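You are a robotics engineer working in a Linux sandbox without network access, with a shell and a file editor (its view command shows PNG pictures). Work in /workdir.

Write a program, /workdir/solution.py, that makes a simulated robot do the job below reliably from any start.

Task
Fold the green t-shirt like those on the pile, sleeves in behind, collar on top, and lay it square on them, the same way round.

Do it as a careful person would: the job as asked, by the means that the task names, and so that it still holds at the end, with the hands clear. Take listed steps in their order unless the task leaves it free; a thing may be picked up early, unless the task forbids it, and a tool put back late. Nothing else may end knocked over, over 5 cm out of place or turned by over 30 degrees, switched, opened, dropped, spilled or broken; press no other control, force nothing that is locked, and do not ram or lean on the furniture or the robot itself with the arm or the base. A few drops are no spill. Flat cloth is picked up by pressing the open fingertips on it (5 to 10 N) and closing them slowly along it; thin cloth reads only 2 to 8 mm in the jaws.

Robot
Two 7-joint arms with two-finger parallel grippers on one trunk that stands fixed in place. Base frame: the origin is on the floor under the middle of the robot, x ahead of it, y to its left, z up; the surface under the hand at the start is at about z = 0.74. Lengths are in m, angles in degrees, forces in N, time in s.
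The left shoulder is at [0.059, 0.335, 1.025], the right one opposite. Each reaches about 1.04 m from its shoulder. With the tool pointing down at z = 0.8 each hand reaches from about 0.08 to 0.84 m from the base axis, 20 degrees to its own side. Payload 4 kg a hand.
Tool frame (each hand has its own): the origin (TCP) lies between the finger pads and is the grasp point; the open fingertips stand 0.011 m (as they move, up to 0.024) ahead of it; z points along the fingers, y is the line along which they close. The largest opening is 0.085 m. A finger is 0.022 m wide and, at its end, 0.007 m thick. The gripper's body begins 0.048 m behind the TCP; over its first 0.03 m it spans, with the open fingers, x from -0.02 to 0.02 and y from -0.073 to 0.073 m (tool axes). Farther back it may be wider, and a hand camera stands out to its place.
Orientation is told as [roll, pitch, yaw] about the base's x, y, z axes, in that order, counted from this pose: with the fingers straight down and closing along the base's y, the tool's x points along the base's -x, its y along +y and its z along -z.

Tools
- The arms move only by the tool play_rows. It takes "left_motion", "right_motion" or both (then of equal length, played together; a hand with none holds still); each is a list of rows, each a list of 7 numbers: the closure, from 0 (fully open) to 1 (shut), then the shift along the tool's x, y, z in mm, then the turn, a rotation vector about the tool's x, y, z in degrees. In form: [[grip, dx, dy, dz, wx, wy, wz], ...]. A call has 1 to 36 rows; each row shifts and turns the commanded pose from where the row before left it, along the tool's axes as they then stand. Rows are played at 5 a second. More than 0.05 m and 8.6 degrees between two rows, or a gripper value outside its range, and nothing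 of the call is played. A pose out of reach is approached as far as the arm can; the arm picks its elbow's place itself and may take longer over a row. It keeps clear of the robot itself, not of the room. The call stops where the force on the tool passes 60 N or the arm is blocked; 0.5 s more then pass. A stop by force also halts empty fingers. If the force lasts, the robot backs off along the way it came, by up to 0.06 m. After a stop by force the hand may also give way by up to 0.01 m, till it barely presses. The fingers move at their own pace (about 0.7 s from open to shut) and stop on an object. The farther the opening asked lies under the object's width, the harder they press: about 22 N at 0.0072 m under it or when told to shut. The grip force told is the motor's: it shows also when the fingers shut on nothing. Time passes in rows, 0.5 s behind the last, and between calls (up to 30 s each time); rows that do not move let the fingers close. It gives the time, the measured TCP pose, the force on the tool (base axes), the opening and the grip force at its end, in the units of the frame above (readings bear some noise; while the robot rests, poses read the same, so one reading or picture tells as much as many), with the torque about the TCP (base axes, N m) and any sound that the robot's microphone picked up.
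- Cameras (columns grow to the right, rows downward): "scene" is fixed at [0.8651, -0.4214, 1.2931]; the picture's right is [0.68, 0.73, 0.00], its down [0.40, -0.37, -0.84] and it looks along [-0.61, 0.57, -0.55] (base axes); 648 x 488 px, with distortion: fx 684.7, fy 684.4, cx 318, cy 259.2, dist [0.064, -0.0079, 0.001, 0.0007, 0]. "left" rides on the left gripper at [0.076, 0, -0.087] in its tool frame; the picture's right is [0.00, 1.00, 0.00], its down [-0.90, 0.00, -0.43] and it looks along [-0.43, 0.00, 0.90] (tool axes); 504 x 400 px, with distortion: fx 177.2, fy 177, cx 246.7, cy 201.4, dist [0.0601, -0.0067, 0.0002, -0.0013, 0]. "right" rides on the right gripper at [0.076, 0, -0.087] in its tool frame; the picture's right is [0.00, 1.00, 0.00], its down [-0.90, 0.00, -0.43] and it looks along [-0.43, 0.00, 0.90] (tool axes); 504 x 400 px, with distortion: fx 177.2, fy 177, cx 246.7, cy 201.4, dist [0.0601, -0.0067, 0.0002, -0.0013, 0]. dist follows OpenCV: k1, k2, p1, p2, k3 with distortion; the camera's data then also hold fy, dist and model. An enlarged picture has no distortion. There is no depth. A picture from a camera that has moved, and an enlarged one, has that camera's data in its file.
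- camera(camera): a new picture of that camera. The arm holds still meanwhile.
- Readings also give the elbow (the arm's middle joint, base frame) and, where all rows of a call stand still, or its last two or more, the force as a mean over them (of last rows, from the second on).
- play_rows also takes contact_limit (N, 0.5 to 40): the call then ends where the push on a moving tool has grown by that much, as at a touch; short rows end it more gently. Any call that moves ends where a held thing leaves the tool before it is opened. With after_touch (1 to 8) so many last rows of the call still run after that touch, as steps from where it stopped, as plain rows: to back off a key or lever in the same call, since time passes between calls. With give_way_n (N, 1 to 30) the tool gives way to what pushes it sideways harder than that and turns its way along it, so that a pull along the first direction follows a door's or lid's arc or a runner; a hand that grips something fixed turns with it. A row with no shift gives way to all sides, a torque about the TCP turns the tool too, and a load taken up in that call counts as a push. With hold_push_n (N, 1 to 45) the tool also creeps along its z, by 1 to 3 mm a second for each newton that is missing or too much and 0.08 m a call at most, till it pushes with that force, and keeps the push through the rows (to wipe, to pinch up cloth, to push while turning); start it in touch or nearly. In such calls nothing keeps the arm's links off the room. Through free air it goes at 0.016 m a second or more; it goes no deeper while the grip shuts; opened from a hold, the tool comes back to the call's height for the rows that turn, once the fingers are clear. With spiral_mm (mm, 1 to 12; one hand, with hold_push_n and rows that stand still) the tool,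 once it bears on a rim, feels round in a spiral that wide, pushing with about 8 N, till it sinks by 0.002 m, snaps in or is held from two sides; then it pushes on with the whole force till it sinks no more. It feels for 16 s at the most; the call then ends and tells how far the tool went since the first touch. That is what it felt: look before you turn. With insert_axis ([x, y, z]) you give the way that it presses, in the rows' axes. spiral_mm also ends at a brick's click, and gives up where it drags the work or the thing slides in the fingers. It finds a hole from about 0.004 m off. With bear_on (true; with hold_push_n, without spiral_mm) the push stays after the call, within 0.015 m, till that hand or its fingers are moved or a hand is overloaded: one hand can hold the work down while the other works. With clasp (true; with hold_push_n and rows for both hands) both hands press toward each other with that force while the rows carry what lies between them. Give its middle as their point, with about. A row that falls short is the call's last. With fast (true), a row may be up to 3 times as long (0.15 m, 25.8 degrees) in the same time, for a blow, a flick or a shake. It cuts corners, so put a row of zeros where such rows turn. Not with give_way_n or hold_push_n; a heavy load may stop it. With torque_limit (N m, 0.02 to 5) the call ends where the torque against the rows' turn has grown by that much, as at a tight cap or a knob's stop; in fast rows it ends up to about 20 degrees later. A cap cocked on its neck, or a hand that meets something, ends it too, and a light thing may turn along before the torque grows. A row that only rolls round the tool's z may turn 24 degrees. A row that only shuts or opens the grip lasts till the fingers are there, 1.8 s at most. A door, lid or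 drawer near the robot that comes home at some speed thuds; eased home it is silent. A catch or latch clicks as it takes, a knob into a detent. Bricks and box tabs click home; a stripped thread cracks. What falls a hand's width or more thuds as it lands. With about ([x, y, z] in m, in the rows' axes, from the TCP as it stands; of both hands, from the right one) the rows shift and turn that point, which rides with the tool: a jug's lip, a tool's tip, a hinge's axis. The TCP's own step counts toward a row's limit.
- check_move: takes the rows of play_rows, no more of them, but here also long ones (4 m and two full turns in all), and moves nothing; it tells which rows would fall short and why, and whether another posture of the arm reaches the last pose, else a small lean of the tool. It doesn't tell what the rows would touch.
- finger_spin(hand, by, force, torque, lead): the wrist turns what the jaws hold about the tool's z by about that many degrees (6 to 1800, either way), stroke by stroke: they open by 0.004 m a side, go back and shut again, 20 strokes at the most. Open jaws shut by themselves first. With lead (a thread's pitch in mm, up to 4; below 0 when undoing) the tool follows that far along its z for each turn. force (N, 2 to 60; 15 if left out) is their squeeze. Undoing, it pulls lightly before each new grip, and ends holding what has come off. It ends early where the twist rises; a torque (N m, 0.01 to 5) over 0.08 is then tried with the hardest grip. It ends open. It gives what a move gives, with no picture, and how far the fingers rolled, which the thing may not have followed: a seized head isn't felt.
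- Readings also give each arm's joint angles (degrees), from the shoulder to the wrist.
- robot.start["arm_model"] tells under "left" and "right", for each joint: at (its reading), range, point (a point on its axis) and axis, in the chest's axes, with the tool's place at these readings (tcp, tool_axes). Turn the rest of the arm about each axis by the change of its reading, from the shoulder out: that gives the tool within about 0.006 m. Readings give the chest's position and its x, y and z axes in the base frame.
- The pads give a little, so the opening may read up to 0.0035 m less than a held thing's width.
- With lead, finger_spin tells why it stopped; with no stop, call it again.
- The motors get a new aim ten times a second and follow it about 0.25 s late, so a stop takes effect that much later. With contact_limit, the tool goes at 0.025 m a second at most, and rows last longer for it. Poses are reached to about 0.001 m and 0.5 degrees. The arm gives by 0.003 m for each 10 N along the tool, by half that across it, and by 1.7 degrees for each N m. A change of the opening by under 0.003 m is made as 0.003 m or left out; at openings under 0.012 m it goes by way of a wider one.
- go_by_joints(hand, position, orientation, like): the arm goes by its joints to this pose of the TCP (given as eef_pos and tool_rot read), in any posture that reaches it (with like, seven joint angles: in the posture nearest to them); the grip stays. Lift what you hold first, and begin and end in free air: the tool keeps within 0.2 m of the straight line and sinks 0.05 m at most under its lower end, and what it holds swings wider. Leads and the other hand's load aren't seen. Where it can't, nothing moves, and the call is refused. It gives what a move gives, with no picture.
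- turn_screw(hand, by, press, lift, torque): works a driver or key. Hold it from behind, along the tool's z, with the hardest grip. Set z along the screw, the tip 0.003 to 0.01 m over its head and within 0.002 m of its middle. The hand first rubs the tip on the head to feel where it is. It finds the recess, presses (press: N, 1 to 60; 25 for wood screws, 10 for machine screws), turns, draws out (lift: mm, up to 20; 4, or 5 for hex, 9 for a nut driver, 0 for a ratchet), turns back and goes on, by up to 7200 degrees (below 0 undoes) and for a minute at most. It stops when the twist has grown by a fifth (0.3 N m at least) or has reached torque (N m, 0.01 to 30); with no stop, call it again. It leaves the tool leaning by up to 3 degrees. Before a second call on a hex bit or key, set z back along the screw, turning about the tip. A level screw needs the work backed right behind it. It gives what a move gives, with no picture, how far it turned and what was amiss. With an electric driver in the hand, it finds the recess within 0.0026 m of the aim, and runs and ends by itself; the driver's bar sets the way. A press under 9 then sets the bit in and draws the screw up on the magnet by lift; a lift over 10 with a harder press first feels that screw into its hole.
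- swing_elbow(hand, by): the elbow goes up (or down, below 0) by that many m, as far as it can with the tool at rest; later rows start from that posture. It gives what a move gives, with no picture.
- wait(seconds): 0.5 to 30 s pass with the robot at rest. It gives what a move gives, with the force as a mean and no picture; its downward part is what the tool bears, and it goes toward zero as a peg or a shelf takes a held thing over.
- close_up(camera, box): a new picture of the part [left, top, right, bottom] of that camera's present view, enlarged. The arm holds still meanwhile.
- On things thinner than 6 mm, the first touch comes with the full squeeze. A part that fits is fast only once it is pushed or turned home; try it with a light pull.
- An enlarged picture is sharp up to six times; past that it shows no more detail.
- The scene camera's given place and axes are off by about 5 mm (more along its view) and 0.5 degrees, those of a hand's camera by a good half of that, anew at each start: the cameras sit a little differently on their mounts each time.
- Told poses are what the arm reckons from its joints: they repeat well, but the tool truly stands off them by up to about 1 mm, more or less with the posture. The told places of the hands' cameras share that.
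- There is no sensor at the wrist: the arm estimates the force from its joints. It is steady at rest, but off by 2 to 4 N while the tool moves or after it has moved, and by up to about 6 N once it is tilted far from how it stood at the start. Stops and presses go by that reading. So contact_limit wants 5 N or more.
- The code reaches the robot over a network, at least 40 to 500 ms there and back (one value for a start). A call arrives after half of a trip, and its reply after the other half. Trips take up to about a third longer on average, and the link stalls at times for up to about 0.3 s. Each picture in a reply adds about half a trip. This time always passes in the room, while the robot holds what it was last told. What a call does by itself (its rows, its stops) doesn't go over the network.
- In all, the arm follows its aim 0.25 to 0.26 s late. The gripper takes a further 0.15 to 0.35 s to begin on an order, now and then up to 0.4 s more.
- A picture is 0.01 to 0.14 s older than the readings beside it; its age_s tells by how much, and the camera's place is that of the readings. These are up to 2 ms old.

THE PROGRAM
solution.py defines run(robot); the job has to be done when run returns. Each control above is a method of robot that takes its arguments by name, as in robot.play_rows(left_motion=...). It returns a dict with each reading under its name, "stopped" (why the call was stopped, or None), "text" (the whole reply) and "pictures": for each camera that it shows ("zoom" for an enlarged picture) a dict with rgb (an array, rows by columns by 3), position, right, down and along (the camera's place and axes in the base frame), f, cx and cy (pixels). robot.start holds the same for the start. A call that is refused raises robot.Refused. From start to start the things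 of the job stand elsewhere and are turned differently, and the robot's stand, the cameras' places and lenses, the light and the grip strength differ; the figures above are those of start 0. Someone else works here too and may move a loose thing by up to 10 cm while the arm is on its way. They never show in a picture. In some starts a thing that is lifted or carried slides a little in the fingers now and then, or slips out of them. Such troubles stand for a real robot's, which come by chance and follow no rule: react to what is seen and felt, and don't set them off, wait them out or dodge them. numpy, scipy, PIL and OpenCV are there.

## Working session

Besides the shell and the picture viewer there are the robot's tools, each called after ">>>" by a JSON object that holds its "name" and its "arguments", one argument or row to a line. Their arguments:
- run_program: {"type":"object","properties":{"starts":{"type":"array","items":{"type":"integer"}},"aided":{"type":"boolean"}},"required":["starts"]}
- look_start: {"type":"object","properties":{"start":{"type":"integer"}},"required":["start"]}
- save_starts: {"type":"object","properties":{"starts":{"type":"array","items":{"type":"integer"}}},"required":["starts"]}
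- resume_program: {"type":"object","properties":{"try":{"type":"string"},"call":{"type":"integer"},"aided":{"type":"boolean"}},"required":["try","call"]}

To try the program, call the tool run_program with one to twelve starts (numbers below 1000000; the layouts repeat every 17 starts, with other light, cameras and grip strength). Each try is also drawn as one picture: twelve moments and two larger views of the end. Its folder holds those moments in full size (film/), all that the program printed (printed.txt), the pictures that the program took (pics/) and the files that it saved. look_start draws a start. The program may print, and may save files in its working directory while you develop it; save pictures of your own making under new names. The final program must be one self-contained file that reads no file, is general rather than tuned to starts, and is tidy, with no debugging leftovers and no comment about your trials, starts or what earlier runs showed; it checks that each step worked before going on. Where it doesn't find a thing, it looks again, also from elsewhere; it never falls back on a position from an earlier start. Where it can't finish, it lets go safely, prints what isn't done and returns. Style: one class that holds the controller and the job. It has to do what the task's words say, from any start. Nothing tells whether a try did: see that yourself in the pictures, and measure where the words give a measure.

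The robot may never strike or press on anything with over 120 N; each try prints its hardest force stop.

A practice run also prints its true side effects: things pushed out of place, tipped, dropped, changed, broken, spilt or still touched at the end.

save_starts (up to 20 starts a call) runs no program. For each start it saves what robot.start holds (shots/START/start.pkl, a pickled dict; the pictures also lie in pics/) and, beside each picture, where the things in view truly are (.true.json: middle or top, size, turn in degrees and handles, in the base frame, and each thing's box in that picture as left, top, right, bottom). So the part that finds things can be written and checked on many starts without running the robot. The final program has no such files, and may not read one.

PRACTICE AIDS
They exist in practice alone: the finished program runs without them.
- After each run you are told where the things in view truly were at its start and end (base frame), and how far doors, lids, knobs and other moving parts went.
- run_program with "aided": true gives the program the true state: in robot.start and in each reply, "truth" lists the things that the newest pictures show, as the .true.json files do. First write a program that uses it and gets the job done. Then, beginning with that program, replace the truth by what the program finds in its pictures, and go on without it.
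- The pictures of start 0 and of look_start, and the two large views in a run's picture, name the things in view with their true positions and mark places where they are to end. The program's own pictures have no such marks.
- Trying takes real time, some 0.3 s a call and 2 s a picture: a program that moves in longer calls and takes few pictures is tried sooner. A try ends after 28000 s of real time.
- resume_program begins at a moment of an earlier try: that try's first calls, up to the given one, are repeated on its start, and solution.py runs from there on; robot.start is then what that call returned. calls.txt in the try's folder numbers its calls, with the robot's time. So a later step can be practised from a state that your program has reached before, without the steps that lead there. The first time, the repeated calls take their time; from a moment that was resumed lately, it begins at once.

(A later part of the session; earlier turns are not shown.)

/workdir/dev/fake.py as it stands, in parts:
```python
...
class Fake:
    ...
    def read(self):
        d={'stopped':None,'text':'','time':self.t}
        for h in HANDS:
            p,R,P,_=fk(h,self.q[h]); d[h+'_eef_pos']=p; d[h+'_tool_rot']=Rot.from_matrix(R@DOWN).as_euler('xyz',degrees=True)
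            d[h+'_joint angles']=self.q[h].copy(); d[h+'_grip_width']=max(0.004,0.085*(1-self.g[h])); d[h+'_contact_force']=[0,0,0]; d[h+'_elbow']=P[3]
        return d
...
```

```bash
cd /workdir; ls; ls dev src; cat src/main.py
```

```text
dev
pics
runs
shots
solution.py
src
start0
dev:
base.py
dry.py
e1.py
e10.py
e11.py
e2.py
e3.py
e4.py
e5.py
e6.py
e7.py
e8.py
e9.py
fake.py
kdry.py
kin.py
log.py
mont.py
multi.py
one.py
view.py

src:
main.py
"""Fold a t-shirt with two arms and lay it square on the pile.

The shirt is hung from its hem corners and turned half round in two quarter turns, spread out
face down, folded at both sides and at the hem, and turned over on to the pile by its last fold.
"""
import cv2
import numpy as np
from scipy.spatial.transform import Rotation

HANDS = ("left", "right")
SIDE = {"left": 1.0, "right": -1.0}
SHOULDER = {hand: np.array([0.059, 0.335 * SIDE[hand], 1.025]) for hand in HANDS}
UPPER_ARM, FOREARM, WRIST_TO_TIP, TCP_TO_TIP = 0.421, 0.314, 0.334, 0.024
TOOL_DOWN = np.diag([-1.0, 1.0, -1.0])
FULL_OPENING = 0.085

TABLE = 0.74
LOOK_HEIGHT = 1.146
TURN_X = 0.61
CELL = 0.002
GRID_X, GRID_Y = np.meshgrid(np.arange(0.1, 1.1, CELL), np.arange(-0.7, 0.8, CELL), indexing="ij")

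SHIRT_LENGTH, HEM_SPAN, SLEEVE_SPAN = 0.645, 0.455, 0.58
P = dict(fl0=35, fl1=10, nl0=20, nl1=30, back=0.28, wl=0.3, fs=60, ns=35, el=0.3)


class ShirtFolder:
    """A pose is [x, y, z, yaw, lean_x, lean_y, grip]: the place of the shut fingertips, the turn
    about the vertical, the way and the degrees that the tool points off the vertical, the closure.
    A step that goes wrong raises RuntimeError."""

    def __init__(self, robot):
        self.robot = robot
        self.state = robot.start
        self.aim = {hand: self.measured(hand) for hand in HANDS}

    # ------------------------------------------------------------------ geometry

    @staticmethod
    def unit(degrees):
        return np.array([np.cos(np.radians(degrees)), np.sin(np.radians(degrees))])

    @staticmethod
    def bearing(vector):
        return np.degrees(np.arctan2(vector[1], vector[0]))

    @staticmethod
    def wrapped(degrees, period=360):
        return (degrees + period / 2) % period - period / 2

    @staticmethod
    def axes(pose):
        lean = Rotation.from_rotvec([pose[5], -pose[4], 0.0], degrees=True)
        return (lean * Rotation.from_euler("z", pose[3], degrees=True)).as_matrix() @ TOOL_DOWN

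    # ------------------------------------------------------------------ arms

    def tool(self, hand):
        turn = Rotation.from_euler("xyz", self.state[hand + "_tool_rot"], degrees=True)
        return np.array(self.state[hand + "_eef_pos"], float), turn.as_matrix() @ TOOL_DOWN

    def measured(self, hand):
        tcp, axes = self.tool(hand)
        along = axes[:, 2]
        lean = np.degrees(np.arccos(np.clip(-along[2], -1, 1))) * self.unit(self.bearing(along))
        upright = Rotation.from_rotvec([-lean[1], lean[0], 0.0], degrees=True).as_matrix() @ axes
        by_joints = self.bearing(tcp - SHOULDER[hand]) + SIDE[hand] * (180 - self.state[hand + "_joint angles"][6])
        yaw = by_joints + self.wrapped(self.bearing(-upright[:, 0]) - by_joints)
        opening = self.state[hand + "_grip_width"]
        return np.array([*(tcp + TCP_TO_TIP * along), yaw, *lean, 1.0 if opening < 0.02 else self.closure(opening)])

    @staticmethod
    def closure(opening):
        return max(0.0, 1 - opening / FULL_OPENING)

    def pose(self, hand, xy, z, yaw=None, lean=(0, 0), grip=None):
        now = self.aim[hand]
        return np.array([xy[0], xy[1], z, now[3] if yaw is None else yaw, *lean, now[6] if grip is None else grip])

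    def within_reach(self, hand, pose, toward=None):
        """The pose with its lean changed as far as the arm needs to get there."""
        way = self.unit(self.bearing(pose[:3] - SHOULDER[hand]) if toward is None else toward)
        extra = np.arange(-30, 90.0, 0.5)
        leans = pose[4:6] + extra[:, None] * way
        tilt = np.radians(np.linalg.norm(leans, axis=1, keepdims=True)) + 1e-9
        along = np.hstack([np.radians(leans) / tilt * np.sin(tilt), -np.cos(tilt)])
        wrist = pose[:3] - WRIST_TO_TIP * along - SHOULDER[hand]
        span = np.linalg.norm(wrist, axis=1)
        bend = np.arccos(np.clip((FOREARM ** 2 + span ** 2 - UPPER_ARM ** 2) / (2 * FOREARM * span), -1, 1))
        rise = np.arcsin(wrist[:, 2] / span) - bend
        level = wrist[:, :2] / np.linalg.norm(wrist[:, :2], axis=1, keepdims=True)
        forearm = np.column_stack([level * np.cos(rise)[:, None], np.sin(rise)])
        wrist_angle = np.degrees(np.arccos(np.clip((forearm * along).sum(axis=1), -1, 1)))
        miss = np.abs(span - np.clip(span, 0.28, 0.718)) + np.maximum(wrist_angle - 100, 0) / 200
        return np.array([*pose[:4], *leans[np.argmin(miss + 1e-5 * np.abs(extra))], pose[6]])

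    def track(self, start, goal, step, least):
        """Evenly spaced poses from start to goal, as few as the limits of a row allow."""
        shares = np.linspace(0, 1, 25)
        dense = {hand: np.array([self.within_reach(hand, start[hand] + share * (goal[hand] - start[hand]))
                                 for share in shares]) for hand in goal}
        effort = np.full(len(shares) - 1, 1e-6)
        for poses in dense.values():
            change = np.diff(poses, axis=0)
            effort = np.maximum(effort, np.linalg.norm(change[:, :3], axis=1) / step)
            effort = np.maximum(effort, np.linalg.norm(change[:, 3:6], axis=1) / 8.0)
        spent = np.r_[0, np.cumsum(effort)]
        marks = np.linspace(0, spent[-1], max(least, int(np.ceil(spent[-1]))) + 1)[1:]
        return [{hand: np.array([np.interp(mark, spent, column) for column in dense[hand].T]) for hand in goal}
                for mark in marks]

    def rows(self, hand, poses):
        tcp, axes = self.tool(hand)
        rows = []
        for pose in poses:
            wanted = self.axes(pose)
            shift = axes.T @ (pose[:3] - TCP_TO_TIP * wanted[:, 2] - tcp)
            turn = Rotation.from_matrix(axes.T @ wanted).as_rotvec(degrees=True)
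            shift *= 0.0495 / max(np.linalg.norm(shift), 0.0495)
            turn *= 8.5 / max(np.linalg.norm(turn), 8.5)
            rows.append([float(np.clip(pose[6], 0, 1)), *(1000 * shift).tolist(), *turn.tolist()])
            tcp, axes = tcp + axes @ shift, axes @ Rotation.from_rotvec(turn, degrees=True).as_matrix()
        return rows

    def move(self, *ways, **options):
        """Go through the ways. Each holds a pose per hand, and maybe 'step' (m a row) or 'rows'."""
        hands = [hand for hand in HANDS if any(hand in way for way in ways)]
        goal = {hand: self.aim[hand] for hand in hands}
        path = []
        for way in ways:
            start, goal = goal, {hand: way.get(hand, goal[hand]) for hand in hands}
            path += self.track(start, goal, way.get("step", 0.045), way.get("rows", 1))
        for first in range(0, len(path), 36):
            part = path[first:first + 36]
            motions = {hand + "_motion": self.rows(hand, [poses[hand] for poses in part]) for hand in hands}
            self.state = self.robot.play_rows(**motions, **options)
            short = max(np.linalg.norm(self.measured(hand)[:3] - part[-1][hand][:3]) for hand in hands)
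            if options or self.state["stopped"] or short > 0.02:
                for hand in hands:
                    self.aim[hand] = np.r_[self.measured(hand)[:6], part[-1][hand][6]]
                if not options:
                    raise RuntimeError(self.state["stopped"] or "an arm fell short of its way")
                return
        self.aim.update(goal)

    def joints(self, hand, pose, swing):
        """The joint angles for a pose, with the elbow swung outward from its highest place by that angle."""
        mirror = np.diag([1.0, SIDE[hand], 1.0])
        tool = mirror @ self.axes(pose) @ mirror
        wrist = mirror @ (pose[:3] - SHOULDER[hand]) - WRIST_TO_TIP * tool[:, 2]
        span = np.linalg.norm(wrist)
        lift = np.arccos(np.clip((UPPER_ARM ** 2 + span ** 2 - FOREARM ** 2) / (2 * UPPER_ARM * span), -1, 1))
        hinge = np.cross([0, 0, 1], wrist)
        hinge = Rotation.from_rotvec(-swing * wrist / span, degrees=True).apply(hinge / np.linalg.norm(hinge))
        upper = Rotation.from_rotvec(-lift * hinge).apply(wrist / span)
        shoulder = Rotation.from_matrix(np.column_stack([np.cross(hinge, upper), hinge, upper]))
        elbow = np.degrees(np.arccos(np.clip(upper @ (wrist - UPPER_ARM * upper) / FOREARM, -1, 1)))
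        hand_turn = (shoulder * Rotation.from_euler("y", elbow, degrees=True)).inv() * Rotation.from_matrix(tool)
        first, last = (turn.as_euler("ZYZ", degrees=True) for turn in (shoulder, hand_turn))
        return np.r_[-first[0], first[1:], elbow, last[:2], self.wrapped(last[2] + 180)]

    def set_elbow(self, hand, swing=5):
        """Rows let the posture drift; this puts it right while the hand stays in free air."""
        pose = self.within_reach(hand, self.aim[hand])
        like = self.joints(hand, pose, swing)
        if np.abs(like - self.state[hand + "_joint angles"]).max() > 20:
            axes = self.axes(pose)
            self.state = self.robot.go_by_joints(
                hand=hand, position=(pose[:3] - TCP_TO_TIP * axes[:, 2]).tolist(), like=like.tolist(),
                orientation=Rotation.from_matrix(axes @ TOOL_DOWN).as_euler("xyz", degrees=True).tolist())

    def shifted(self, hands, by=(0, 0, 0), grip=None, **pace):
        """A way that takes the hands on by the same shift."""
        way = {hand: self.aim[hand] + np.r_[by, 0, 0, 0, 0] for hand in hands}
        if grip is not None:
            for pose in way.values():
                pose[6] = grip
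        return {**way, **pace}

    def pair(self, centre, z, turn, span, yaws, **pace):
        """A way with the hands a span apart, their line turned from the left-right one."""
        half = self.unit(90 + turn) * span / 2
        return {**{hand: self.pose(hand, np.add(centre, SIDE[hand] * half), z, yaws[hand] + turn) for hand in HANDS},
                **pace}

    # ------------------------------------------------------------------ handling cloth

    def grasp(self, hand, xy, closing, opening, lean=0.0, yaw=None):
        """The pose with both open fingertips on the table round xy, closing along that bearing."""
        outward = self.bearing(xy - SHOULDER[hand][:2])
        toward = outward + self.wrapped(closing + 90 - outward, 180)
        camera_up = toward + 180 * SIDE[hand]
        yaw = camera_up if yaw is None else yaw + self.wrapped(camera_up - yaw, 180)
        pose = self.pose(hand, xy, TABLE, yaw, lean * self.unit(toward), self.closure(opening))
        pose = self.within_reach(hand, pose, toward)
        tilt = np.radians(np.linalg.norm(pose[4:6]))
        pose[:3] += 0.010 * np.r_[np.sin(tilt) * self.unit(toward), np.sin(tilt)]
        return pose

    @staticmethod
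    def above(grasps, height, **pace):
        return {**{hand: pose + [0, 0, height, 0, 0, 0, 0] for hand, pose in grasps.items()}, **pace}

    def pinch(self, grasps, sweeps=None, clearance=0.006):
        """Press the open fingertips on the cloth and close them, shifting each hand by its sweep."""
        self.move(self.above(grasps, 0.05), self.above(grasps, clearance, step=0.025))
        shut = self.shifted(grasps, grip=1.0, rows=3)
        for hand, sweep in (sweeps or {}).items():
            shut[hand][:2] += sweep
        self.move(self.shifted(grasps, rows=3), shut, hold_push_n=7)
        self.check_hold(grasps)

    def check_hold(self, hands):
        for hand in hands:
            if self.state[hand + "_grip_width"] < 0.001:
                raise RuntimeError(f"the {hand} hand holds no cloth")

    def let_go(self, hands=HANDS, onward=(0, 0)):
        grip = self.closure(0.035)
        self.move(self.shifted(hands, grip=grip), self.shifted(hands, (*onward, 0.01), grip, step=0.015),
                  self.shifted(hands, (*onward, 0.08), grip, step=0.03))

    def turn_flap(self, marks, outward, twists, leans, rise):
        """Carry the pinched flap over the fold line, which passes through each hand's mark."""
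        start = {hand: self.aim[hand] for hand in marks}
        ways = []
        for share in np.linspace(0, 1, 11)[1:]:
            done = (1 - np.cos(np.pi * share)) / 2
            way = {"step": 0.035}
            for hand, pose in start.items():
                radius = (pose[:2] - marks[hand]) @ outward
                lean = pose[4:6] + done * (leans[hand] - pose[4:6])
                way[hand] = self.pose(hand, pose[:2] - 2 * radius * done * outward,
                                      pose[2] + rise * share + 0.65 * radius * np.sin(np.pi * share),
                                      pose[3] + twists[hand] * done, lean)
            ways.append(way)
        self.move(*ways)
        self.check_hold(marks)
        self.let_go(marks, -0.025 * outward)

    # ------------------------------------------------------------------ eyes

    def picture(self, hand):
        return self.robot.camera(camera=hand)["pictures"][hand]

    @staticmethod
    def top_view(pictures, z):
        """The plane at height z seen from above, in colours relative to the table's white.
        Each cell comes from the nearest camera that sees it past the fingers; unseen ones are 0."""
        view = np.zeros(GRID_X.shape + (3,), np.float32)
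        nearest = np.full(GRID_X.shape, np.inf)
        for picture in pictures:
            rgb = cv2.GaussianBlur(np.asarray(picture["rgb"], np.float32), (0, 0), 0.8)
            brightness = rgb.sum(axis=2)
            rgb /= np.median(rgb[brightness >= np.percentile(brightness, 85)], axis=0)
            rays = np.dstack([GRID_X, GRID_Y, np.full_like(GRID_X, z)]) - picture["position"]
            depth = np.maximum(rays @ picture["along"], 1e-3)
            x, y = rays @ picture["right"] / depth, rays @ picture["down"] / depth
            k1, k2, p1, p2, k3 = picture.get("dist", np.zeros(5))
            r2 = np.minimum(x * x + y * y, 4.0)
            scale = 1 + k1 * r2 + k2 * r2 ** 2 + k3 * r2 ** 3
            across = picture["f"] * (x * scale + 2 * p1 * x * y + p2 * (r2 + 2 * x * x))
            down = picture.get("fy", picture["f"]) * (y * scale + p1 * (r2 + 2 * y * y) + 2 * p2 * x * y)
            column, row = across + picture["cx"], down + picture["cy"]
            seen = (column > 1) & (column < rgb.shape[1] - 2) & (row > 1) & (row < rgb.shape[0] - 2)
            seen &= (r2 < 3.6) & (down < 0.6 * np.abs(across))
            distance = np.where(seen, np.linalg.norm(rays[..., :2], axis=2), np.inf)
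            better = distance < nearest
            view[better] = cv2.remap(rgb, column.astype(np.float32), row.astype(np.float32), cv2.INTER_LINEAR)[better]
            nearest[better] = distance[better]
        return view

    @staticmethod
    def green(view):
        red, green, blue = np.moveaxis(view, 2, 0)
        mask = (green - red > 0.09 * (green + red + 0.25)) & (green > blue) & (green > 0.12)
        return cv2.morphologyEx(mask.astype(np.uint8), cv2.MORPH_OPEN, np.ones((3, 3), np.uint8))
< truncated lines 311-324 >
...shirt in sight")
        return max(found, key=lambda mask: (mask & near).sum())

    @staticmethod
    def points(mask):
        return np.column_stack([GRID_X[mask], GRID_Y[mask]])

    @staticmethod
    def corner(points, direction):
        """The tip of the shape in that direction."""
        reach = points @ (np.asarray(direction) / np.linalg.norm(direction))
        return points[reach > reach.max() - 0.002].mean(axis=0)

    def sides(self, points, first, last):
        """A long shape's middle line (a point on it, its direction) and width between two values of x."""
        xs = np.arange(first, last, 0.01)
        slices = [points[np.abs(points[:, 0] - x) < CELL, 1] for x in xs]
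        if len(xs) < 3 or min(map(len, slices)) == 0:
            raise RuntimeError("the shirt has not the shape it should have")
        left, right = np.array([[ys.max(), ys.min()] for ys in slices]).T
        slope, offset = np.polyfit(xs, (left + right) / 2, 1)
        along = self.unit(self.bearing((1, slope)))
        return np.array([xs.mean(), offset + slope * xs.mean()]), along, np.median(left - right) * along[0] + CELL

    def survey(self, xy):
        """Pictures from both hands, high up to either side of that place."""
        self.move({hand: self.pose(hand, (xy[0], xy[1] + 0.2 * SIDE[hand]), LOOK_HEIGHT, 90 * SIDE[hand], grip=1.0)
                   for hand in HANDS})
        for hand in HANDS:
            self.set_elbow(hand)
        return [self.picture(hand) for hand in HANDS]

    # ------------------------------------------------------------------ the job

    def find_things(self):
        """Find the shirt, the pile, the table's near edge and the free room beside the pile."""
        pictures = self.survey((0.52, 0.0))
        centre = self.points(self.garment_at(self.top_view(pictures, TABLE), (0.5, 0.0))).mean(axis=0)
        view = self.top_view(pictures + [self.picture_over(centre + (0, 0.3))], TABLE + 0.006)
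        found = sorted(self.garments(view), key=np.count_nonzero)[-2:]
        if len(found) < 2:
            raise RuntimeError("the shirt and the pile are not both in sight")
        shirt, pile = sorted(found, key=lambda mask: GRID_Y[mask].mean())
        centre = self.points(shirt).mean(axis=0)
        self.pile_at = self.points(pile).mean(axis=0)
        covered = cv2.dilate(shirt.astype(np.uint8), np.ones((9, 9), np.uint8)) > 0
        bare = (view.min(axis=2) > 0.55) & (view.min(axis=2) > 0.8 * view.max(axis=2))
        lane = np.abs(GRID_Y[0] - centre[1]) < 0.2
        off_table = ((bare | shirt)[:, lane].mean(axis=1) < 0.5) & (GRID_X[:, 0] < centre[0])
        edge = GRID_X[off_table, 0].max(initial=GRID_X.min())
        self.collar_x = np.clip(0.25, edge - 0.015, edge + 0.045)
        self.middle_x = max(edge + 0.26, 0.53)
        clutter = (~bare & ~covered & view.any(axis=2)).astype(np.uint8)
        clutter = cv2.morphologyEx(clutter, cv2.MORPH_OPEN, np.ones((7, 7), np.uint8)) > 0
        band = (GRID_X > self.collar_x + 0.06) & (GRID_X < self.collar_x + 0.25)
        left = np.percentile(GRID_Y[pile], 0.5)
        right = GRID_Y[clutter & band & (GRID_Y < centre[1])].max(initial=left - SLEEVE_SPAN - 0.1)
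        self.room = (right, left)
        self.middle_y = min((left + right) / 2, left - SLEEVE_SPAN / 2 - 0.025)
        return self.points(shirt)

    def quarter_turn(self, shirt):
        """Hang the shirt from its hem corners and set it down with the hem toward the left."""
        corners = {hand: self.corner(shirt, (1, SIDE[hand])) for hand in HANDS}
        turn = self.bearing(corners["left"] - corners["right"]) - 90
        spots = {hand: corners[hand] - 0.014 * self.unit(turn) - 0.02 * SIDE[hand] * self.unit(turn + 90)
                 for hand in HANDS}
        yaws = {"left": 270, "right": -90}
        grasps = {hand: self.grasp(hand, spots[hand], turn, 0.045, yaw=yaws[hand]) for hand in HANDS}
        self.move(self.above(grasps, 0.15))
        self.pinch(grasps)
        centre, top = (spots["left"] + spots["right"]) / 2, TABLE + SHIRT_LENGTH + 0.01
        x, y, span = self.middle_x, max(-0.13, self.room[0] + 0.17), HEM_SPAN - 0.02
        self.move(self.shifted(HANDS, (0, 0, 0.05), step=0.02),
                  self.pair((TURN_X, centre[1]), 1.08, 0, span - 0.01, yaws),
                  *[self.pair((TURN_X, centre[1] + share * (y - centre[1])), top, -90 * share, span, yaws)
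                    for share in np.linspace(0, 1, 7)])
        self.check_hold(HANDS)
        ways = [self.pair((x, y + shift), TABLE + height, -90, span, yaws)
                for shift, height in ((-0.03, 0.55), (0.0, 0.2), (0.18, 0.025), (0.21, 0.012))]
        for way in ways[2:]:
            way["right"][4:6] = 15 * self.unit(55)
        self.move(*ways)
        self.let_go()
        return x, y + 0.1

    def spread(self, heap):
        """Take the hem corners with the other hands, turn on, and lay the shirt out with its collar near."""
        corners = {"left": self.corner(heap, (-0.7, 1)), "right": self.corner(heap, (0.7, 1))}
        grasps = {"left": self.grasp("left", corners["left"] + (0.015, -0.014), 15, 0.045, yaw=285),
                  "right": self.grasp("right", corners["right"] + (-0.016, -0.014), 145, 0.045)}
        yaws = {hand: grasps[hand][3] - 90 for hand in HANDS}
        self.move({"left": self.pose("left", (grasps["left"][0], grasps["left"][1] + 0.1), 0.95, 200),
                   "right": self.pose("right", (0.65, grasps["right"][1] - 0.2), 0.95, -120)}, self.above(grasps, 0.1))
        self.pinch(grasps)
        top = TABLE + SHIRT_LENGTH + 0.015
        high, start = np.array([TURN_X, 0.03]), np.array([self.collar_x + 0.02, self.middle_y])
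        self.move(self.shifted(HANDS, (0, 0, 0.05), step=0.02), self.pair(high, 1.08, 90, HEM_SPAN - 0.01, yaws),
                  *[self.pair(high + share * ((0.5, self.middle_y) - high), top, 90 - 90 * share, HEM_SPAN - 0.01, yaws)
                    for share in np.linspace(0, 1, 7)],
                  self.pair(start + (0.05, 0), top, 0, HEM_SPAN, yaws, step=0.035), self.pair(start, top, 0, HEM_SPAN, yaws, rows=4))
        self.check_hold(HANDS)
        self.move(*[self.pair(start + (ahead, 0), TABLE + height, 0, HEM_SPAN, yaws)
                    for ahead, height in ((0.0, 0.6), (0.31, 0.3), (0.57, 0.04), (0.615, 0.015))])
        self.check_hold(HANDS)
        self.let_go()

    def measure_spread(self, shirt):
        """The middle line and the places to pinch on the shirt that lies open."""
        collar = shirt[:, 0].min()
        middle, along, width = self.sides(shirt, collar + 0.3, collar + 0.56)
        across = np.array([-along[1], along[0]])
        shoulders = shirt[shirt[:, 0] < collar + 0.25]
        return {"middle": middle, "along": along, "across": across, "width": width,
                "hem": {hand: self.corner(shirt, along + SIDE[hand] * across) for hand in HANDS},
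                "sleeve": {hand: self.corner(shoulders, SIDE[hand] * across - 0.45 * along) for hand in HANDS}}

    def fold_side(self, far, shape, width):
        """Fold the side of the hand `far` in: that hand takes the hem corner, the other the sleeve."""
        near, side = HANDS[far == "left"], SIDE[far]
        along, outward = shape["along"], side * shape["across"]
        askew = 50 * side
        closing = {far: self.bearing(outward), near: self.bearing(outward) + askew}
        edge = shape["hem"][far] + (shape["width"] / 2 - (shape["hem"][far] - shape["middle"]) @ outward) * outward
        held = {far: edge - 0.022 * along - 0.022 * outward, near: shape["sleeve"][far] + 0.016 * along - 0.026 * outward}
        sweeps = {hand: -0.018 * self.unit(closing[hand]) for hand in HANDS}
        crossing = np.interp(side * held[near][1], (0.12, 0.42), (0, 1))
        leans = {far: P["fl0"] + P["fl1"] * crossing, near: P["nl0"] + P["nl1"] * crossing}
        grasps = {hand: self.grasp(hand, held[hand] - sweeps[hand], closing[hand], 0.036, leans[hand]) for hand in HANDS}
        waiting = grasps[near] + np.r_[-P["back"] * outward, 0.1, 0, 0, 0, 0]
        waiting[4:6] *= P["wl"]
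        self.move({**self.above(grasps, 0.1), near: waiting})
        self.set_elbow(far, P["fs"])
        self.set_elbow(near, P["ns"])
        self.move(self.above(grasps, 0.06))
        self.pinch(grasps, sweeps)
        marks = {far: shape["middle"] + (width / 2 + 0.004) * outward, near: shape["middle"] + (width / 2 + 0.008) * outward}
        leans = {far: grasps[far][4:6], near: grasps[near][4:6] * P["el"]}
        self.turn_flap(marks, outward, {far: 0, near: -2 * askew}, leans, 0.012)
        self.move({far: self.pose(far, (0.7, self.middle_y + 0.2 * side), 0.95),
                   near: self.pose(near, (0.42, self.middle_y - 0.15 * side), 0.9)})

    def fold_hem(self, strip, length):
        """Fold the hem of the narrow strip up toward the collar."""
        collar = strip[:, 0].min()
        middle, along, _ = self.sides(strip, collar + 0.08, collar + 0.58)
        across = np.array([-along[1], along[0]])
        askew = {hand: 65 * SIDE[hand] for hand in HANDS}
        grasps, sweeps = {}, {}
        for hand in HANDS:
            held = self.corner(strip, along + SIDE[hand] * across) - 0.024 * along - 0.022 * SIDE[hand] * across
            closing = self.bearing(along) + askew[hand]
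            sweeps[hand] = -0.02 * self.unit(closing)
            grasps[hand] = self.grasp(hand, held - sweeps[hand], closing, 0.04)
        self.move(self.above(grasps, 0.12))
        self.pinch(grasps, sweeps, 0.01)
        mark = middle + (((strip - middle) @ along).min() + length + 0.012) * along
        self.turn_flap({hand: mark for hand in HANDS}, along, {hand: -2 * askew[hand] for hand in HANDS},
                       {hand: np.zeros(2) for hand in HANDS}, 0.018)

    def outline(self, mask):
        """A folded shirt's centre, direction, length and width."""
        points = self.points(mask)
        near, far = points[:, 0].min(), points[:, 0].max()
        middle, along, width = self.sides(points, near + 0.04, far - 0.07)
        reach = (points - middle) @ along
        near, far = np.percentile(reach, 0.5) - CELL, reach.max()
        return {"centre": middle + (near + far) / 2 * along, "along": along, "length": far - near, "width": width}

    def print_centre(self, view, mask):
        """The middle of the light print on a shirt, or None where none shows."""
        inside = cv2.erode(mask.astype(np.uint8), np.ones((15, 15), np.uint8)) > 0
        light = inside & (view[..., 0] > 0.2 + np.median(view[mask, 0]))
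        return self.points(light).mean(axis=0) if light.sum() * CELL ** 2 > 0.0005 else None

    def picture_over(self, xy):
        self.move({"left": self.pose("left", (xy[0] - 0.045, xy[1]), LOOK_HEIGHT, 180, grip=1.0)})
        return self.picture("left")

    def measure_pile(self):
        """The pile's outline, and its height from how its print shifts between two places of the camera."""
        pictures, marks = [], []
        for aside in (-0.12, 0.0):
            pictures.append(self.picture_over(self.pile_at + (0, aside)))
            view = self.top_view(pictures[-1:], TABLE)
            mask = self.garment_at(view, self.pile_at + (0, 0.05))
            self.pile_at = self.points(mask).mean(axis=0)
            marks.append(self.print_centre(view, mask))
        if marks[0] is None or marks[1] is None:
            raise RuntimeError("the top of the pile is not in sight")
        base = np.subtract(pictures[1]["position"], pictures[0]["position"])[:2]
        shift = (marks[0] - marks[1]) @ base / (base @ base)
        top = TABLE + (pictures[1]["position"][2] - TABLE) * shift / (1 + shift)
        pile = self.outline(self.garment_at(self.top_view(pictures[-1:], top - 0.006), self.pile_at))
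        return {**pile, "top": top}

    def carrying(self, centre, z, turn, **pace):
        """A way with the hands close together on the fold, leaning apart to clear each other."""
        way = self.pair(centre, z, turn, 0.14, {"left": 90, "right": -270}, **pace)
        way["left"][5] = -12 * np.clip((self.pile_at[1] - 0.08 - centre[1]) / 0.3, 0, 1)
        way["right"][5] = 20
        return way

    def stack(self, packet, pile):
        """Lift the folded shirt by its fold and lay it on the pile, collar first."""
        turn, length = self.bearing(packet["along"]), packet["length"]
        fold = packet["centre"] + (length / 2 - 0.01) * packet["along"]
        way = self.carrying(fold, TABLE + 0.003, turn)
        grasps = {hand: np.r_[way[hand][:6], self.closure(0.05)] for hand in HANDS}
        self.move({hand: grasps[hand] + [0, 0.08 * SIDE[hand], 0.15, 0, 0, 0, 0] for hand in HANDS})
        self.pinch(grasps, clearance=0.012)
        top = pile["top"]
        high = top + length + 0.03
        self.move(self.carrying(fold, TABLE + 0.05, turn, step=0.015),
                  *[self.carrying(fold - back * packet["along"], z, turn)
                    for back, z in ((0.085, TABLE + 0.22), (0.21, TABLE + 0.36), (0.21, high))])
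        self.check_hold(HANDS)
        along, turn = pile["along"], self.bearing(pile["along"])
        end = pile["centre"] - (length / 2 - 0.018) * along
        touch = end + (length + 0.01) * along
        self.move(self.carrying((touch[0] - 0.15, touch[1] - 0.22), high, turn, step=0.03),
                  self.carrying(touch - 0.02 * along, high, turn, step=0.025), self.carrying(touch, high - 0.01, turn, rows=5))
        self.check_hold(HANDS)
        self.move(self.carrying(touch, top + length - 0.025, turn, step=0.02),
                  self.carrying(end + 0.205 * along, top + 0.17, turn, step=0.03),
                  self.carrying(end + 0.055 * along, top + 0.04, turn, step=0.03),
                  self.carrying(end, top + 0.016, turn, step=0.015))
        self.let_go(onward=-0.015 * along)
        self.move({"left": self.pose("left", pile["centre"], 1.0), "right": self.pose("right", (0.45, -0.1), 1.0)})

    def look_at_shirt(self, xy=None, z=TABLE + 0.006):
        xy = (self.collar_x + 0.3, self.middle_y) if xy is None else xy
        return self.garment_at(self.top_view(self.survey(xy), z), xy)

    def work(self):
        shirt = self.find_things()
        heap_at = self.quarter_turn(shirt)
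        self.spread(self.points(self.look_at_shirt(heap_at)))
        for hand in HANDS:
            shape = self.measure_spread(self.points(self.look_at_shirt())) if hand == "left" else shape
            self.fold_side(hand, shape, 0.279)
            mask = self.look_at_shirt()
        self.fold_hem(self.points(mask), 0.36)
        packet = self.outline(self.look_at_shirt((self.collar_x + 0.2, self.middle_y), TABLE + 0.015))
        pile = self.measure_pile()
        self.stack(packet, pile)
        view = self.top_view([self.picture_over(pile["centre"])], pile["top"] + 0.01)
        return self.outline(self.garment_at(view, pile["centre"]))


def run(robot):
    ShirtFolder(robot).work()
```

```bash
cd /workdir; cat dev/log.py; cat dev/view.py; cat dev/multi.py; cat dev/one.py; cat dev/mont.py; ls runs 2>/dev/null; ls -d */ 
```

```text
import pickle, time, traceback, functools
T0 = time.time()
LOG = open("log.txt", "w", buffering=1)
def say(*a):
    print(*a, file=LOG)
def short(v):
    if isinstance(v, dict): return {k: short(x) for k, x in v.items()}
    if isinstance(v, (np.ndarray, list, tuple)) and np.size(v) < 12: return np.round(np.asarray(v, float), 3).tolist()
    if isinstance(v, (float, np.floating)): return round(float(v), 3)
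    return v if not isinstance(v, np.ndarray) else v.shape

class Logged(ShirtFolder):
    views = 0
    calls = 0
    stage = ""
    def move(self, *ways, **options):
        import inspect
        who = inspect.stack()[1].function
        try:
            return super().move(*ways, **options)
        finally:
            s = self.state
            say("%s t=%.1f real=%.0f" % (who, s["time"], time.time() - T0), (s["stopped"] or "")[:150], [l[:200] for l in s["text"].split("\n") if "reach" in l or "sound" in l or "clear" in l] or "")
            for h in HANDS:
                m = self.measured(h)
                say("    ", h[0].upper(), np.round(m[:3], 3), np.round(m[3:6]).astype(int), "F", s[h + "_contact_force"], "w%.4f" % s[h + "_grip_width"], np.round(s[h + "_joint angles"]).astype(int))
    def picture(self, hand):
        r = self.robot.camera(camera=hand)
        if hand == "left": self.views += 1
        pickle.dump({"pic": r["pictures"][hand], "truth": r.get("truth")}, open("v%d_%s.pkl" % (self.views, hand), "wb"))
        tr = r.get("truth") or []
        self.true = {t["name"]: t for t in (tr["things"] if isinstance(tr, dict) else tr)}
        t = self.true.get("green t-shirt")
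        if t and hand == "left": say("  view", self.views, "own", t["own_corners"], "neck", t["neck"], "mid", t["centre"], "top", t["top_z"])
        return r["pictures"][hand]
for name in ("find_things", "measure_spread", "outline", "measure_pile"):
    def wrap(name):
        def f(self, *a, **k):
            r = getattr(ShirtFolder, name)(self, *a, **k)
            say("  ==", name, short(r))
            return r
        return f
    if hasattr(ShirtFolder, name): setattr(Logged, name, wrap(name))
def run(robot):
    Logged(robot).work()
import numpy as np, cv2, pickle, sys
def project(pic, P):
    d = np.asarray(P, float) - pic['position']
    z = d @ pic['along']; x = d @ pic['right'] / z; y = d @ pic['down'] / z
    ok = z > 0.01
    if 'dist' in pic:
        k1,k2,p1,p2,k3 = pic['dist']; r2 = x*x+y*y
        ok = ok & (r2 < 3.6)
        s = 1+k1*r2+k2*r2*r2+k3*r2**3
        x, y = x*s+2*p1*x*y+p2*(r2+2*x*x), y*s+p1*(r2+2*y*y)+2*p2*x*y
    u = pic['f']*x+pic['cx']; v = pic.get('fy',pic['f'])*y+pic['cy']
    return np.where(ok,u,-1), np.where(ok,v,-1)
def ortho(pic, z=0.742, xr=(0.1,1.15), yr=(-0.8,0.8), res=0.0015, grid=True):
    xs = np.arange(xr[1], xr[0], -res); ys = np.arange(yr[1], yr[0], -res)
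    X,Y = np.meshgrid(xs, ys, indexing='ij')
    u,v = project(pic, np.stack([X,Y,np.full_like(X,z)],-1))
    im = cv2.remap(np.ascontiguousarray(pic['rgb'][...,::-1]), u.astype('f4'), v.astype('f4'), cv2.INTER_LINEAR)
    if grid: drawgrid(im,xr,yr,res)
    return im
def drawgrid(im,xr,yr,res):
    o=im.copy()
    for x in np.arange(np.ceil(xr[0]*10),xr[1]*10):
        r=int(round((xr[1]-x/10)/res)); cv2.line(o,(0,r),(im.shape[1],r),(0,255,255),1); cv2.putText(im,'%.1f'%(x/10),(2,r-2),0,.4,(0,255,255),1)
    for y in np.arange(np.ceil(yr[0]*10),yr[1]*10):
        c=int(round((yr[1]-y/10)/res)); cv2.line(o,(c,0),(c,im.shape[0]),(0,255,255),1); cv2.putText(im,'%.1f'%(y/10),(c+2,12),0,.4,(0,255,255),1)
    im[:]=cv2.addWeighted(im,.8,o,.2,0)
def load(p): return pickle.load(open(p,'rb'))['pic']
def both(run, tag, xr=(0.15,1.05), yr=(-0.5,0.65), res=0.0013, z=0.745, grid=True):
    """stitch: each pixel from the camera that sees it best"""
    import os
    xs = np.arange(xr[1], xr[0], -res); ys = np.arange(yr[1], yr[0], -res)
    X,Y = np.meshgrid(xs, ys, indexing='ij'); P=np.stack([X,Y,np.full_like(X,z)],-1)
    best=np.full(X.shape,1e9); out=np.zeros(X.shape+(3,),'u1')
    for c in ('left','right'):
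        f=f'/workdir/runs/{run}/{tag}_{c}.pkl'
        if not os.path.exists(f): continue
        pic=load(f); u,v=project(pic,P); im=ortho(pic,z,xr,yr,res,False)
        m=np.percentile(pic['rgb'],97); im=np.clip((im/max(m,50.))**0.8*235,0,255).astype('u1')
        H,W=pic['rgb'].shape[:2]
        cost=np.linalg.norm(P[...,:2]-pic['position'][:2],axis=-1)+10*(v>215+np.abs(u-pic['cx'])*0.55)+100*((u<0)|(u>W-1)|(v<0)|(v>H-1))
        s=cost<best; out[s]=im[s]; best[s]=cost[s]
    if grid: drawgrid(out,xr,yr,res)
    cv2.putText(out,run+' '+tag,(30,32),0,.6,(255,255,255),2)
    return out
if __name__=='__main__':
    run=sys.argv[1]; tags=sys.argv[2:]
    res=0.0013 if len(tags)==1 else 0.0017 if len(tags)<=4 else 0.0024
    ims=[both(run,t,res=res) for t in tags]; cols=1 if len(ims)==1 else 2 if len(ims)<=4 else 3
    while len(ims)%cols: ims.append(ims[0]*0)
    cv2.imwrite('/workdir/pics/o.png',np.vstack([np.hstack(ims[k:k+cols]) for k in range(0,len(ims),cols)]))
import sys; sys.path.insert(0,'/workdir/dev')
from view import *
import glob, os
n=int(sys.argv[1]); tags=sys.argv[2:]
runs=sorted(os.listdir('/workdir/runs'))[-n:]
N=n*len(tags); res=0.0016 if N<=4 else 0.002 if N<=9 else 0.0026
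ims=[both(r,t,xr=(0.15,0.97),yr=(-0.45,0.55),res=res) for r in runs for t in tags]
cols=len(tags) if len(tags)>1 else 2 if N<=4 else 3 if N<=9 else 4
while len(ims)%cols: ims.append(ims[0]*0)
cv2.imwrite('/workdir/pics/o.png',np.vstack([np.hstack(ims[k:k+cols]) for k in range(0,len(ims),cols)]))
import sys; sys.path.insert(0,'/workdir/dev')
from view import *
ims=[both(r.split(':')[0],r.split(':')[1],xr=(0.25,0.8),yr=(0.2,0.68),res=0.0009,z=0.795) for r in sys.argv[1:]]
cv2.imwrite('/workdir/pics/o.png',np.hstack(ims))
import sys, cv2, numpy as np, glob, os
def mont(files, cols=3, w=500, out='/workdir/pics/m.png'):
    ims=[]
    for f in files:
        im=cv2.imread(f); h=int(w*0.8)
        s=min(w/im.shape[1],h/im.shape[0]); im=cv2.resize(im,None,fx=s,fy=s,interpolation=cv2.INTER_AREA)
        m=np.percentile(im,99); im=np.clip((im/max(m,60.))**0.8*245,0,255).astype('u1')
        o=np.zeros((h,w,3),'u1'); o[:im.shape[0],:im.shape[1]]=im[:h,:w]
        cv2.putText(o,os.path.basename(f)[:-4],(4,14),0,.5,(0,255,255),1); ims.append(o)
    while len(ims)%cols: ims.append(ims[0]*0)
    cv2.imwrite(out,np.vstack([np.hstack(ims[k:k+cols]) for k in range(0,len(ims),cols)]))
if __name__=='__main__':
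    mont(sys.argv[3:], int(sys.argv[1]), int(sys.argv[2]))
002_start0
003_start0
004_start0
005_start0
006_start0
007_start0
008_start0
009_start0
010_start12
010_start14
010_start2
010_start7
011_start0
012_start1
012_start12
012_start14
012_start16
012_start2
012_start5
012_start7
012_start9
013_start12
013_start16
013_start2
013_start7
dev/
pics/
runs/
shots/
src/
start0/
```

```bash
cd /workdir; sed -n 308,328p src/main.py; cat src/main.py dev/log.py > solution.py; python3 -c "import ast;ast.parse(open('solution.py').read())"; cat dev/kdry.py; cat dev/fake.py
```

```text
        if len(xs) < 3 or min(map(len, slices)) == 0:
            raise RuntimeError("the shirt has not the shape it should have")
        left, right = np.array([[ys.max(), ys.min()] for ys in slices]).T
        slope, offset = np.polyfit(xs, (left + right) / 2, 1)
        along = self.unit(self.bearing((1, slope)))
        return np.array([xs.mean(), offset + slope * xs.mean()]), along, np.median(left - right) * along[0] + CELL

    def survey(self, xy):
        """Pictures from both hands, high up to either side of that place."""
        self.move({hand: self.pose(hand, (xy[0], xy[1] + 0.2 * SIDE[hand]), LOOK_HEIGHT, 90 * SIDE[hand], grip=1.0)
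                   for hand in HANDS})
        for hand in HANDS:
            self.set_elbow(hand)
        return [self.picture(hand) for hand in HANDS]

    # ------------------------------------------------------------------ the job

    def find_things(self):
        """Find the shirt, the pile, the table's near edge and the free room beside the pile."""
        pictures = self.survey((0.52, 0.0))
        centre = self.points(self.garment_at(self.top_view(pictures, TABLE), (0.5, 0.0))).mean(axis=0)
import sys; sys.path[:0]=['/workdir/src','/workdir/dev']
import json, glob
import main; from main import *
from fake import Fake
class K(ShirtFolder):
    def picture(self,hand): return None
    def move(self,*w,**o):
        try: super().move(*w)
        except RuntimeError as e: self.robot.stat[self.robot.stage]['err']=9
        if VERBOSE: print(self.robot.stage,*[(np.round(self.measured(h)[:3],3).tolist(),np.round(self.state[h+'_joint angles']).astype(int).tolist()) for h in HANDS])
def rect(x0,x1,y0,y1): return ShirtFolder.points((GRID_X>x0)&(GRID_X<x1)&(GRID_Y>y0)&(GRID_Y<y1))
def one(s):
    th={}
    for f in glob.glob(f'/workdir/shots/{s}/pics/*.true.json'):
        for t in json.load(open(f))['things']: th[t['name']]=t
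    gx,gy=th['small martini glass']['centre'][:2]; edge=gx-0.362; yp=gy+0.821
    B,A=[np.array(c[:2]) for c in th['green t-shirt']['own_corners'][:2]]
    r=Fake(s); k=K(r)
    k.survey((0.52,0)); k.picture_over(np.array(th['green t-shirt']['centre'][:2])+(0,0.3))
    k.room=(yp-0.785,yp-0.135); k.collar_x=c=np.clip(0.25,edge-0.015,edge+0.045); k.middle_x=max(edge+0.26,0.53); k.middle_y=m=yp-0.46; k.pile_at=np.array([edge+0.218,yp])
    r.stage='quarter'; x,y=k.quarter_turn(np.array([A+(0.01,0),B+(0.02,0)])); k.survey((x,y))
    r.stage='spread'; k.spread(rect(x-.23,x+.23,y-.1,y+.125)); k.survey((c+.3,m))
    shape=k.measure_spread(np.vstack([rect(c,c+.645,m-.237,m+.237),rect(c+.1,c+.2,m-.29,m+.29)]))
    for h in HANDS:
        r.stage='side '+h; k.fold_side(h,shape,.279); k.survey((c+.3,m))
    r.stage='hem'; k.fold_hem(rect(c,c+.655,m-.14,m+.14),.36); k.survey((c+.2,m))
    r.stage='look'; k.picture_over(k.pile_at-(0,.12)); k.picture_over(k.pile_at)
    r.stage='stack'; k.stack({"centre":np.array([c+.18,m]),"along":np.array([1.,0]),"length":.36,"width":.28},{"centre":k.pile_at,"along":np.array([1.,0]),"length":.35,"width":.27,"top":.779})
    k.picture_over(k.pile_at)
    for st in r.stat.values(): st['wall']=yp+0.175-st.pop('ymax'); st['board']=st.pop('ymin')-(yp-0.9)
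    if TRACE:
        for t in [t for t in r.trace if t[0]==TRACE][::4]: print(*t[1:])
    return r.stat,r.t
for a in [a for a in sys.argv if '=' in a]:
    main.P[a.split('=')[0]]=float(a.split('=')[1]); sys.argv.remove(a)
TRACE=None
if sys.argv[-1][0]=='@': TRACE=sys.argv.pop()[1:].replace('_',' ')
VERBOSE=False
if __name__=='__main__':
    starts=[int(a) for a in sys.argv[1:]] or [7,12,2,16,0,9,6]
    from multiprocessing import Pool
    res=Pool(2).map(one,starts)
    for stage in ([TRACE] if TRACE else res[0][0]):
        out=[]
        for key,f in (('err',max),('clear',min),('cam',min),('q4',max),('q6lo',min),('q6hi',max),('q7',max),('q3',max),('wall',min),('low',min)):
            v,s=f((r[0][stage][key],s) for r,s in zip(res,starts)); out.append('%s %s(%d)'%(key,('%.0f' if key[0]=='q' else '%.3f')%v,s))
        print('%-10s'%stage,*out)
    print('time',[round(r[1]) for r in res])
"""Kinematic stand-in: least-norm IK, reports joint margins and clearances."""
import numpy as np, pickle
from scipy.spatial.transform import Rotation as Rot
S0=pickle.load(open('/workdir/shots/0/start.pkl','rb'))
DOWN=np.diag([-1.,1,-1]); HANDS=('left','right')
def rv(a,t):
    K=np.array([[0,-a[2],a[1]],[a[2],0,-a[0]],[-a[1],a[0],0]]); return np.eye(3)+np.sin(t)*K+(1-np.cos(t))*K@K
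M={h:dict(axis=[np.array(a)/np.linalg.norm(a) for a in S0['arm_model'][h]['axis']],point=np.array(S0['arm_model'][h]['point']),at=np.array(S0['arm_model'][h]['at']),tcp=np.array(S0['arm_model'][h]['tcp']),ax=np.array(S0['arm_model'][h]['tool_axes']).T,rg=np.array(S0['arm_model'][h]['range'])) for h in HANDS}
def fk(h,q):
    m=M[h]; R=np.eye(3); t=np.array(S0['chest position'],float); P=[];A=[]
    for i in range(7):
        a=m['axis'][i]; p=m['point'][i]; P.append(R@p+t); A.append(R@a)
        Q=rv(a,np.radians(q[i]-m['at'][i])); t=t+R@(p-Q@p); R=R@Q
    return R@m['tcp']+t,R@m['ax'],np.array(P),np.array(A)
def ik(h,q,p,R,n=12):
    q=q.copy(); rg=M[h]['rg']
    for _ in range(n):
        a,B,P,A=fk(h,q); e=np.r_[p-a,0.3*Rot.from_matrix(R@B.T).as_rotvec()]
        if np.linalg.norm(e)<2e-4: break
        J=np.vstack([np.cross(A,a-P).T,0.3*A.T])
        free=np.ones(7)
        for _ in range(2):
            Jf=J*free; dq=np.degrees(Jf.T@np.linalg.solve(Jf@Jf.T+1e-4*np.eye(6),e))
            hit=((q+dq>rg[:,1])|(q+dq<rg[:,0]))&(free>0)
            if not hit.any(): break
            free[hit]=0
        q=np.clip(q+dq*min(1,12/np.abs(dq).max()),rg[:,0],rg[:,1])
    return q,np.linalg.norm(e)
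s=np.linspace(0,1,12)[:,None]
class Fake:
    class Refused(Exception): pass
    def __init__(self,start):
        st=pickle.load(open(f'/workdir/shots/{start}/start.pkl','rb'))
        self.q={h:np.array(st[h+'_joint angles'],float) for h in HANDS}; self.g={h:0 for h in HANDS}; self.t=0
        self.stat={}; self.trace=[]; self.stage='start'; self.start=self.read()
    def read(self):
        d={'stopped':None,'text':'','time':self.t}
        for h in HANDS:
            p,R,P,_=fk(h,self.q[h]); d[h+'_eef_pos']=p; d[h+'_tool_rot']=Rot.from_matrix(R@DOWN).as_euler('xyz',degrees=True)
            d[h+'_joint angles']=self.q[h].copy(); d[h+'_grip_width']=max(0.004,0.085*(1-self.g[h])); d[h+'_contact_force']=[0,0,0]; d[h+'_elbow']=P[3]
        return d
    def note(self,err):
        st=self.stat.setdefault(self.stage,dict(err=0,clear=9,cam=9,q4=0,q6lo=999,q6hi=0,q7=0,q3=0,ymax=-9,ymin=9,low=9))
        C={};K={}
        for h in HANDS:
            p,R,P,_=fk(h,self.q[h]); c=np.array([P[1],P[3],P[5],p-0.13*R[:,2]]); C[h]=np.vstack([c[i]+s*(c[i+1]-c[i]) for i in range(3)])
            K[h]=np.array([p,p-0.07*R[:,2],p-0.13*R[:,2],p+R@[0.076,0,-0.087]])
            q=self.q[h]; st['q4']=max(st['q4'],q[3]); st['q6lo']=min(st['q6lo'],q[5]); st['q6hi']=max(st['q6hi'],q[5]); st['q7']=max(st['q7'],abs(q[6])); st['q3']=max(st['q3'],abs(q[2]))
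            st['low']=min(st['low'],K[h][3][2]-0.74)
        st['clear']=min(st['clear'],np.linalg.norm(C['left'][:,None]-C['right'][None],axis=-1).min())
        self.trace.append((self.stage,round(self.t,1),round(np.linalg.norm(C['left'][:,None]-C['right'][None],axis=-1).min(),3),*[(np.round(K[h][0],2).tolist(),np.round(self.q[h]).astype(int).tolist()) for h in HANDS]))
        st['cam']=min(st['cam'],np.linalg.norm(K['left'][:,None]-K['right'][None],axis=-1).min())
        st['ymax']=max(st['ymax'],C['left'][:,1].max(),K['left'][:,1].max()); st['ymin']=min(st['ymin'],C['right'][:,1].min()); st['err']=max(st['err'],err)
    def play_rows(self,left_motion=None,right_motion=None,**o):
        mo={h:m for h,m in zip(HANDS,(left_motion,right_motion)) if m}
        cur={h:list(fk(h,self.q[h])[:2]) for h in mo}
        for i in range(len(list(mo.values())[0])):
            err=0
            for h,m in mo.items():
                r=m[i]; p,R=cur[h]; p=p+R@np.array(r[1:4])/1000; R=R@Rot.from_rotvec(r[4:],degrees=True).as_matrix(); cur[h]=[p,R]
                self.q[h],e=ik(h,self.q[h],p,R); self.g[h]=r[0]; err=max(err,e)
            self.note(err); self.t+=0.2
        self.t+=0.8
        return self.read()
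    def go_by_joints(self,hand,position,orientation,like):
        R=Rot.from_euler('xyz',orientation,degrees=True).as_matrix()@DOWN
        q,e=ik(hand,np.array(like,float),np.array(position),R,60); q0=self.q[hand]
        for k in np.linspace(0,1,9)[1:]:
            self.q[hand]=q0+k*(q-q0); self.note(e)
        self.t+=2.5
        return self.read()
```

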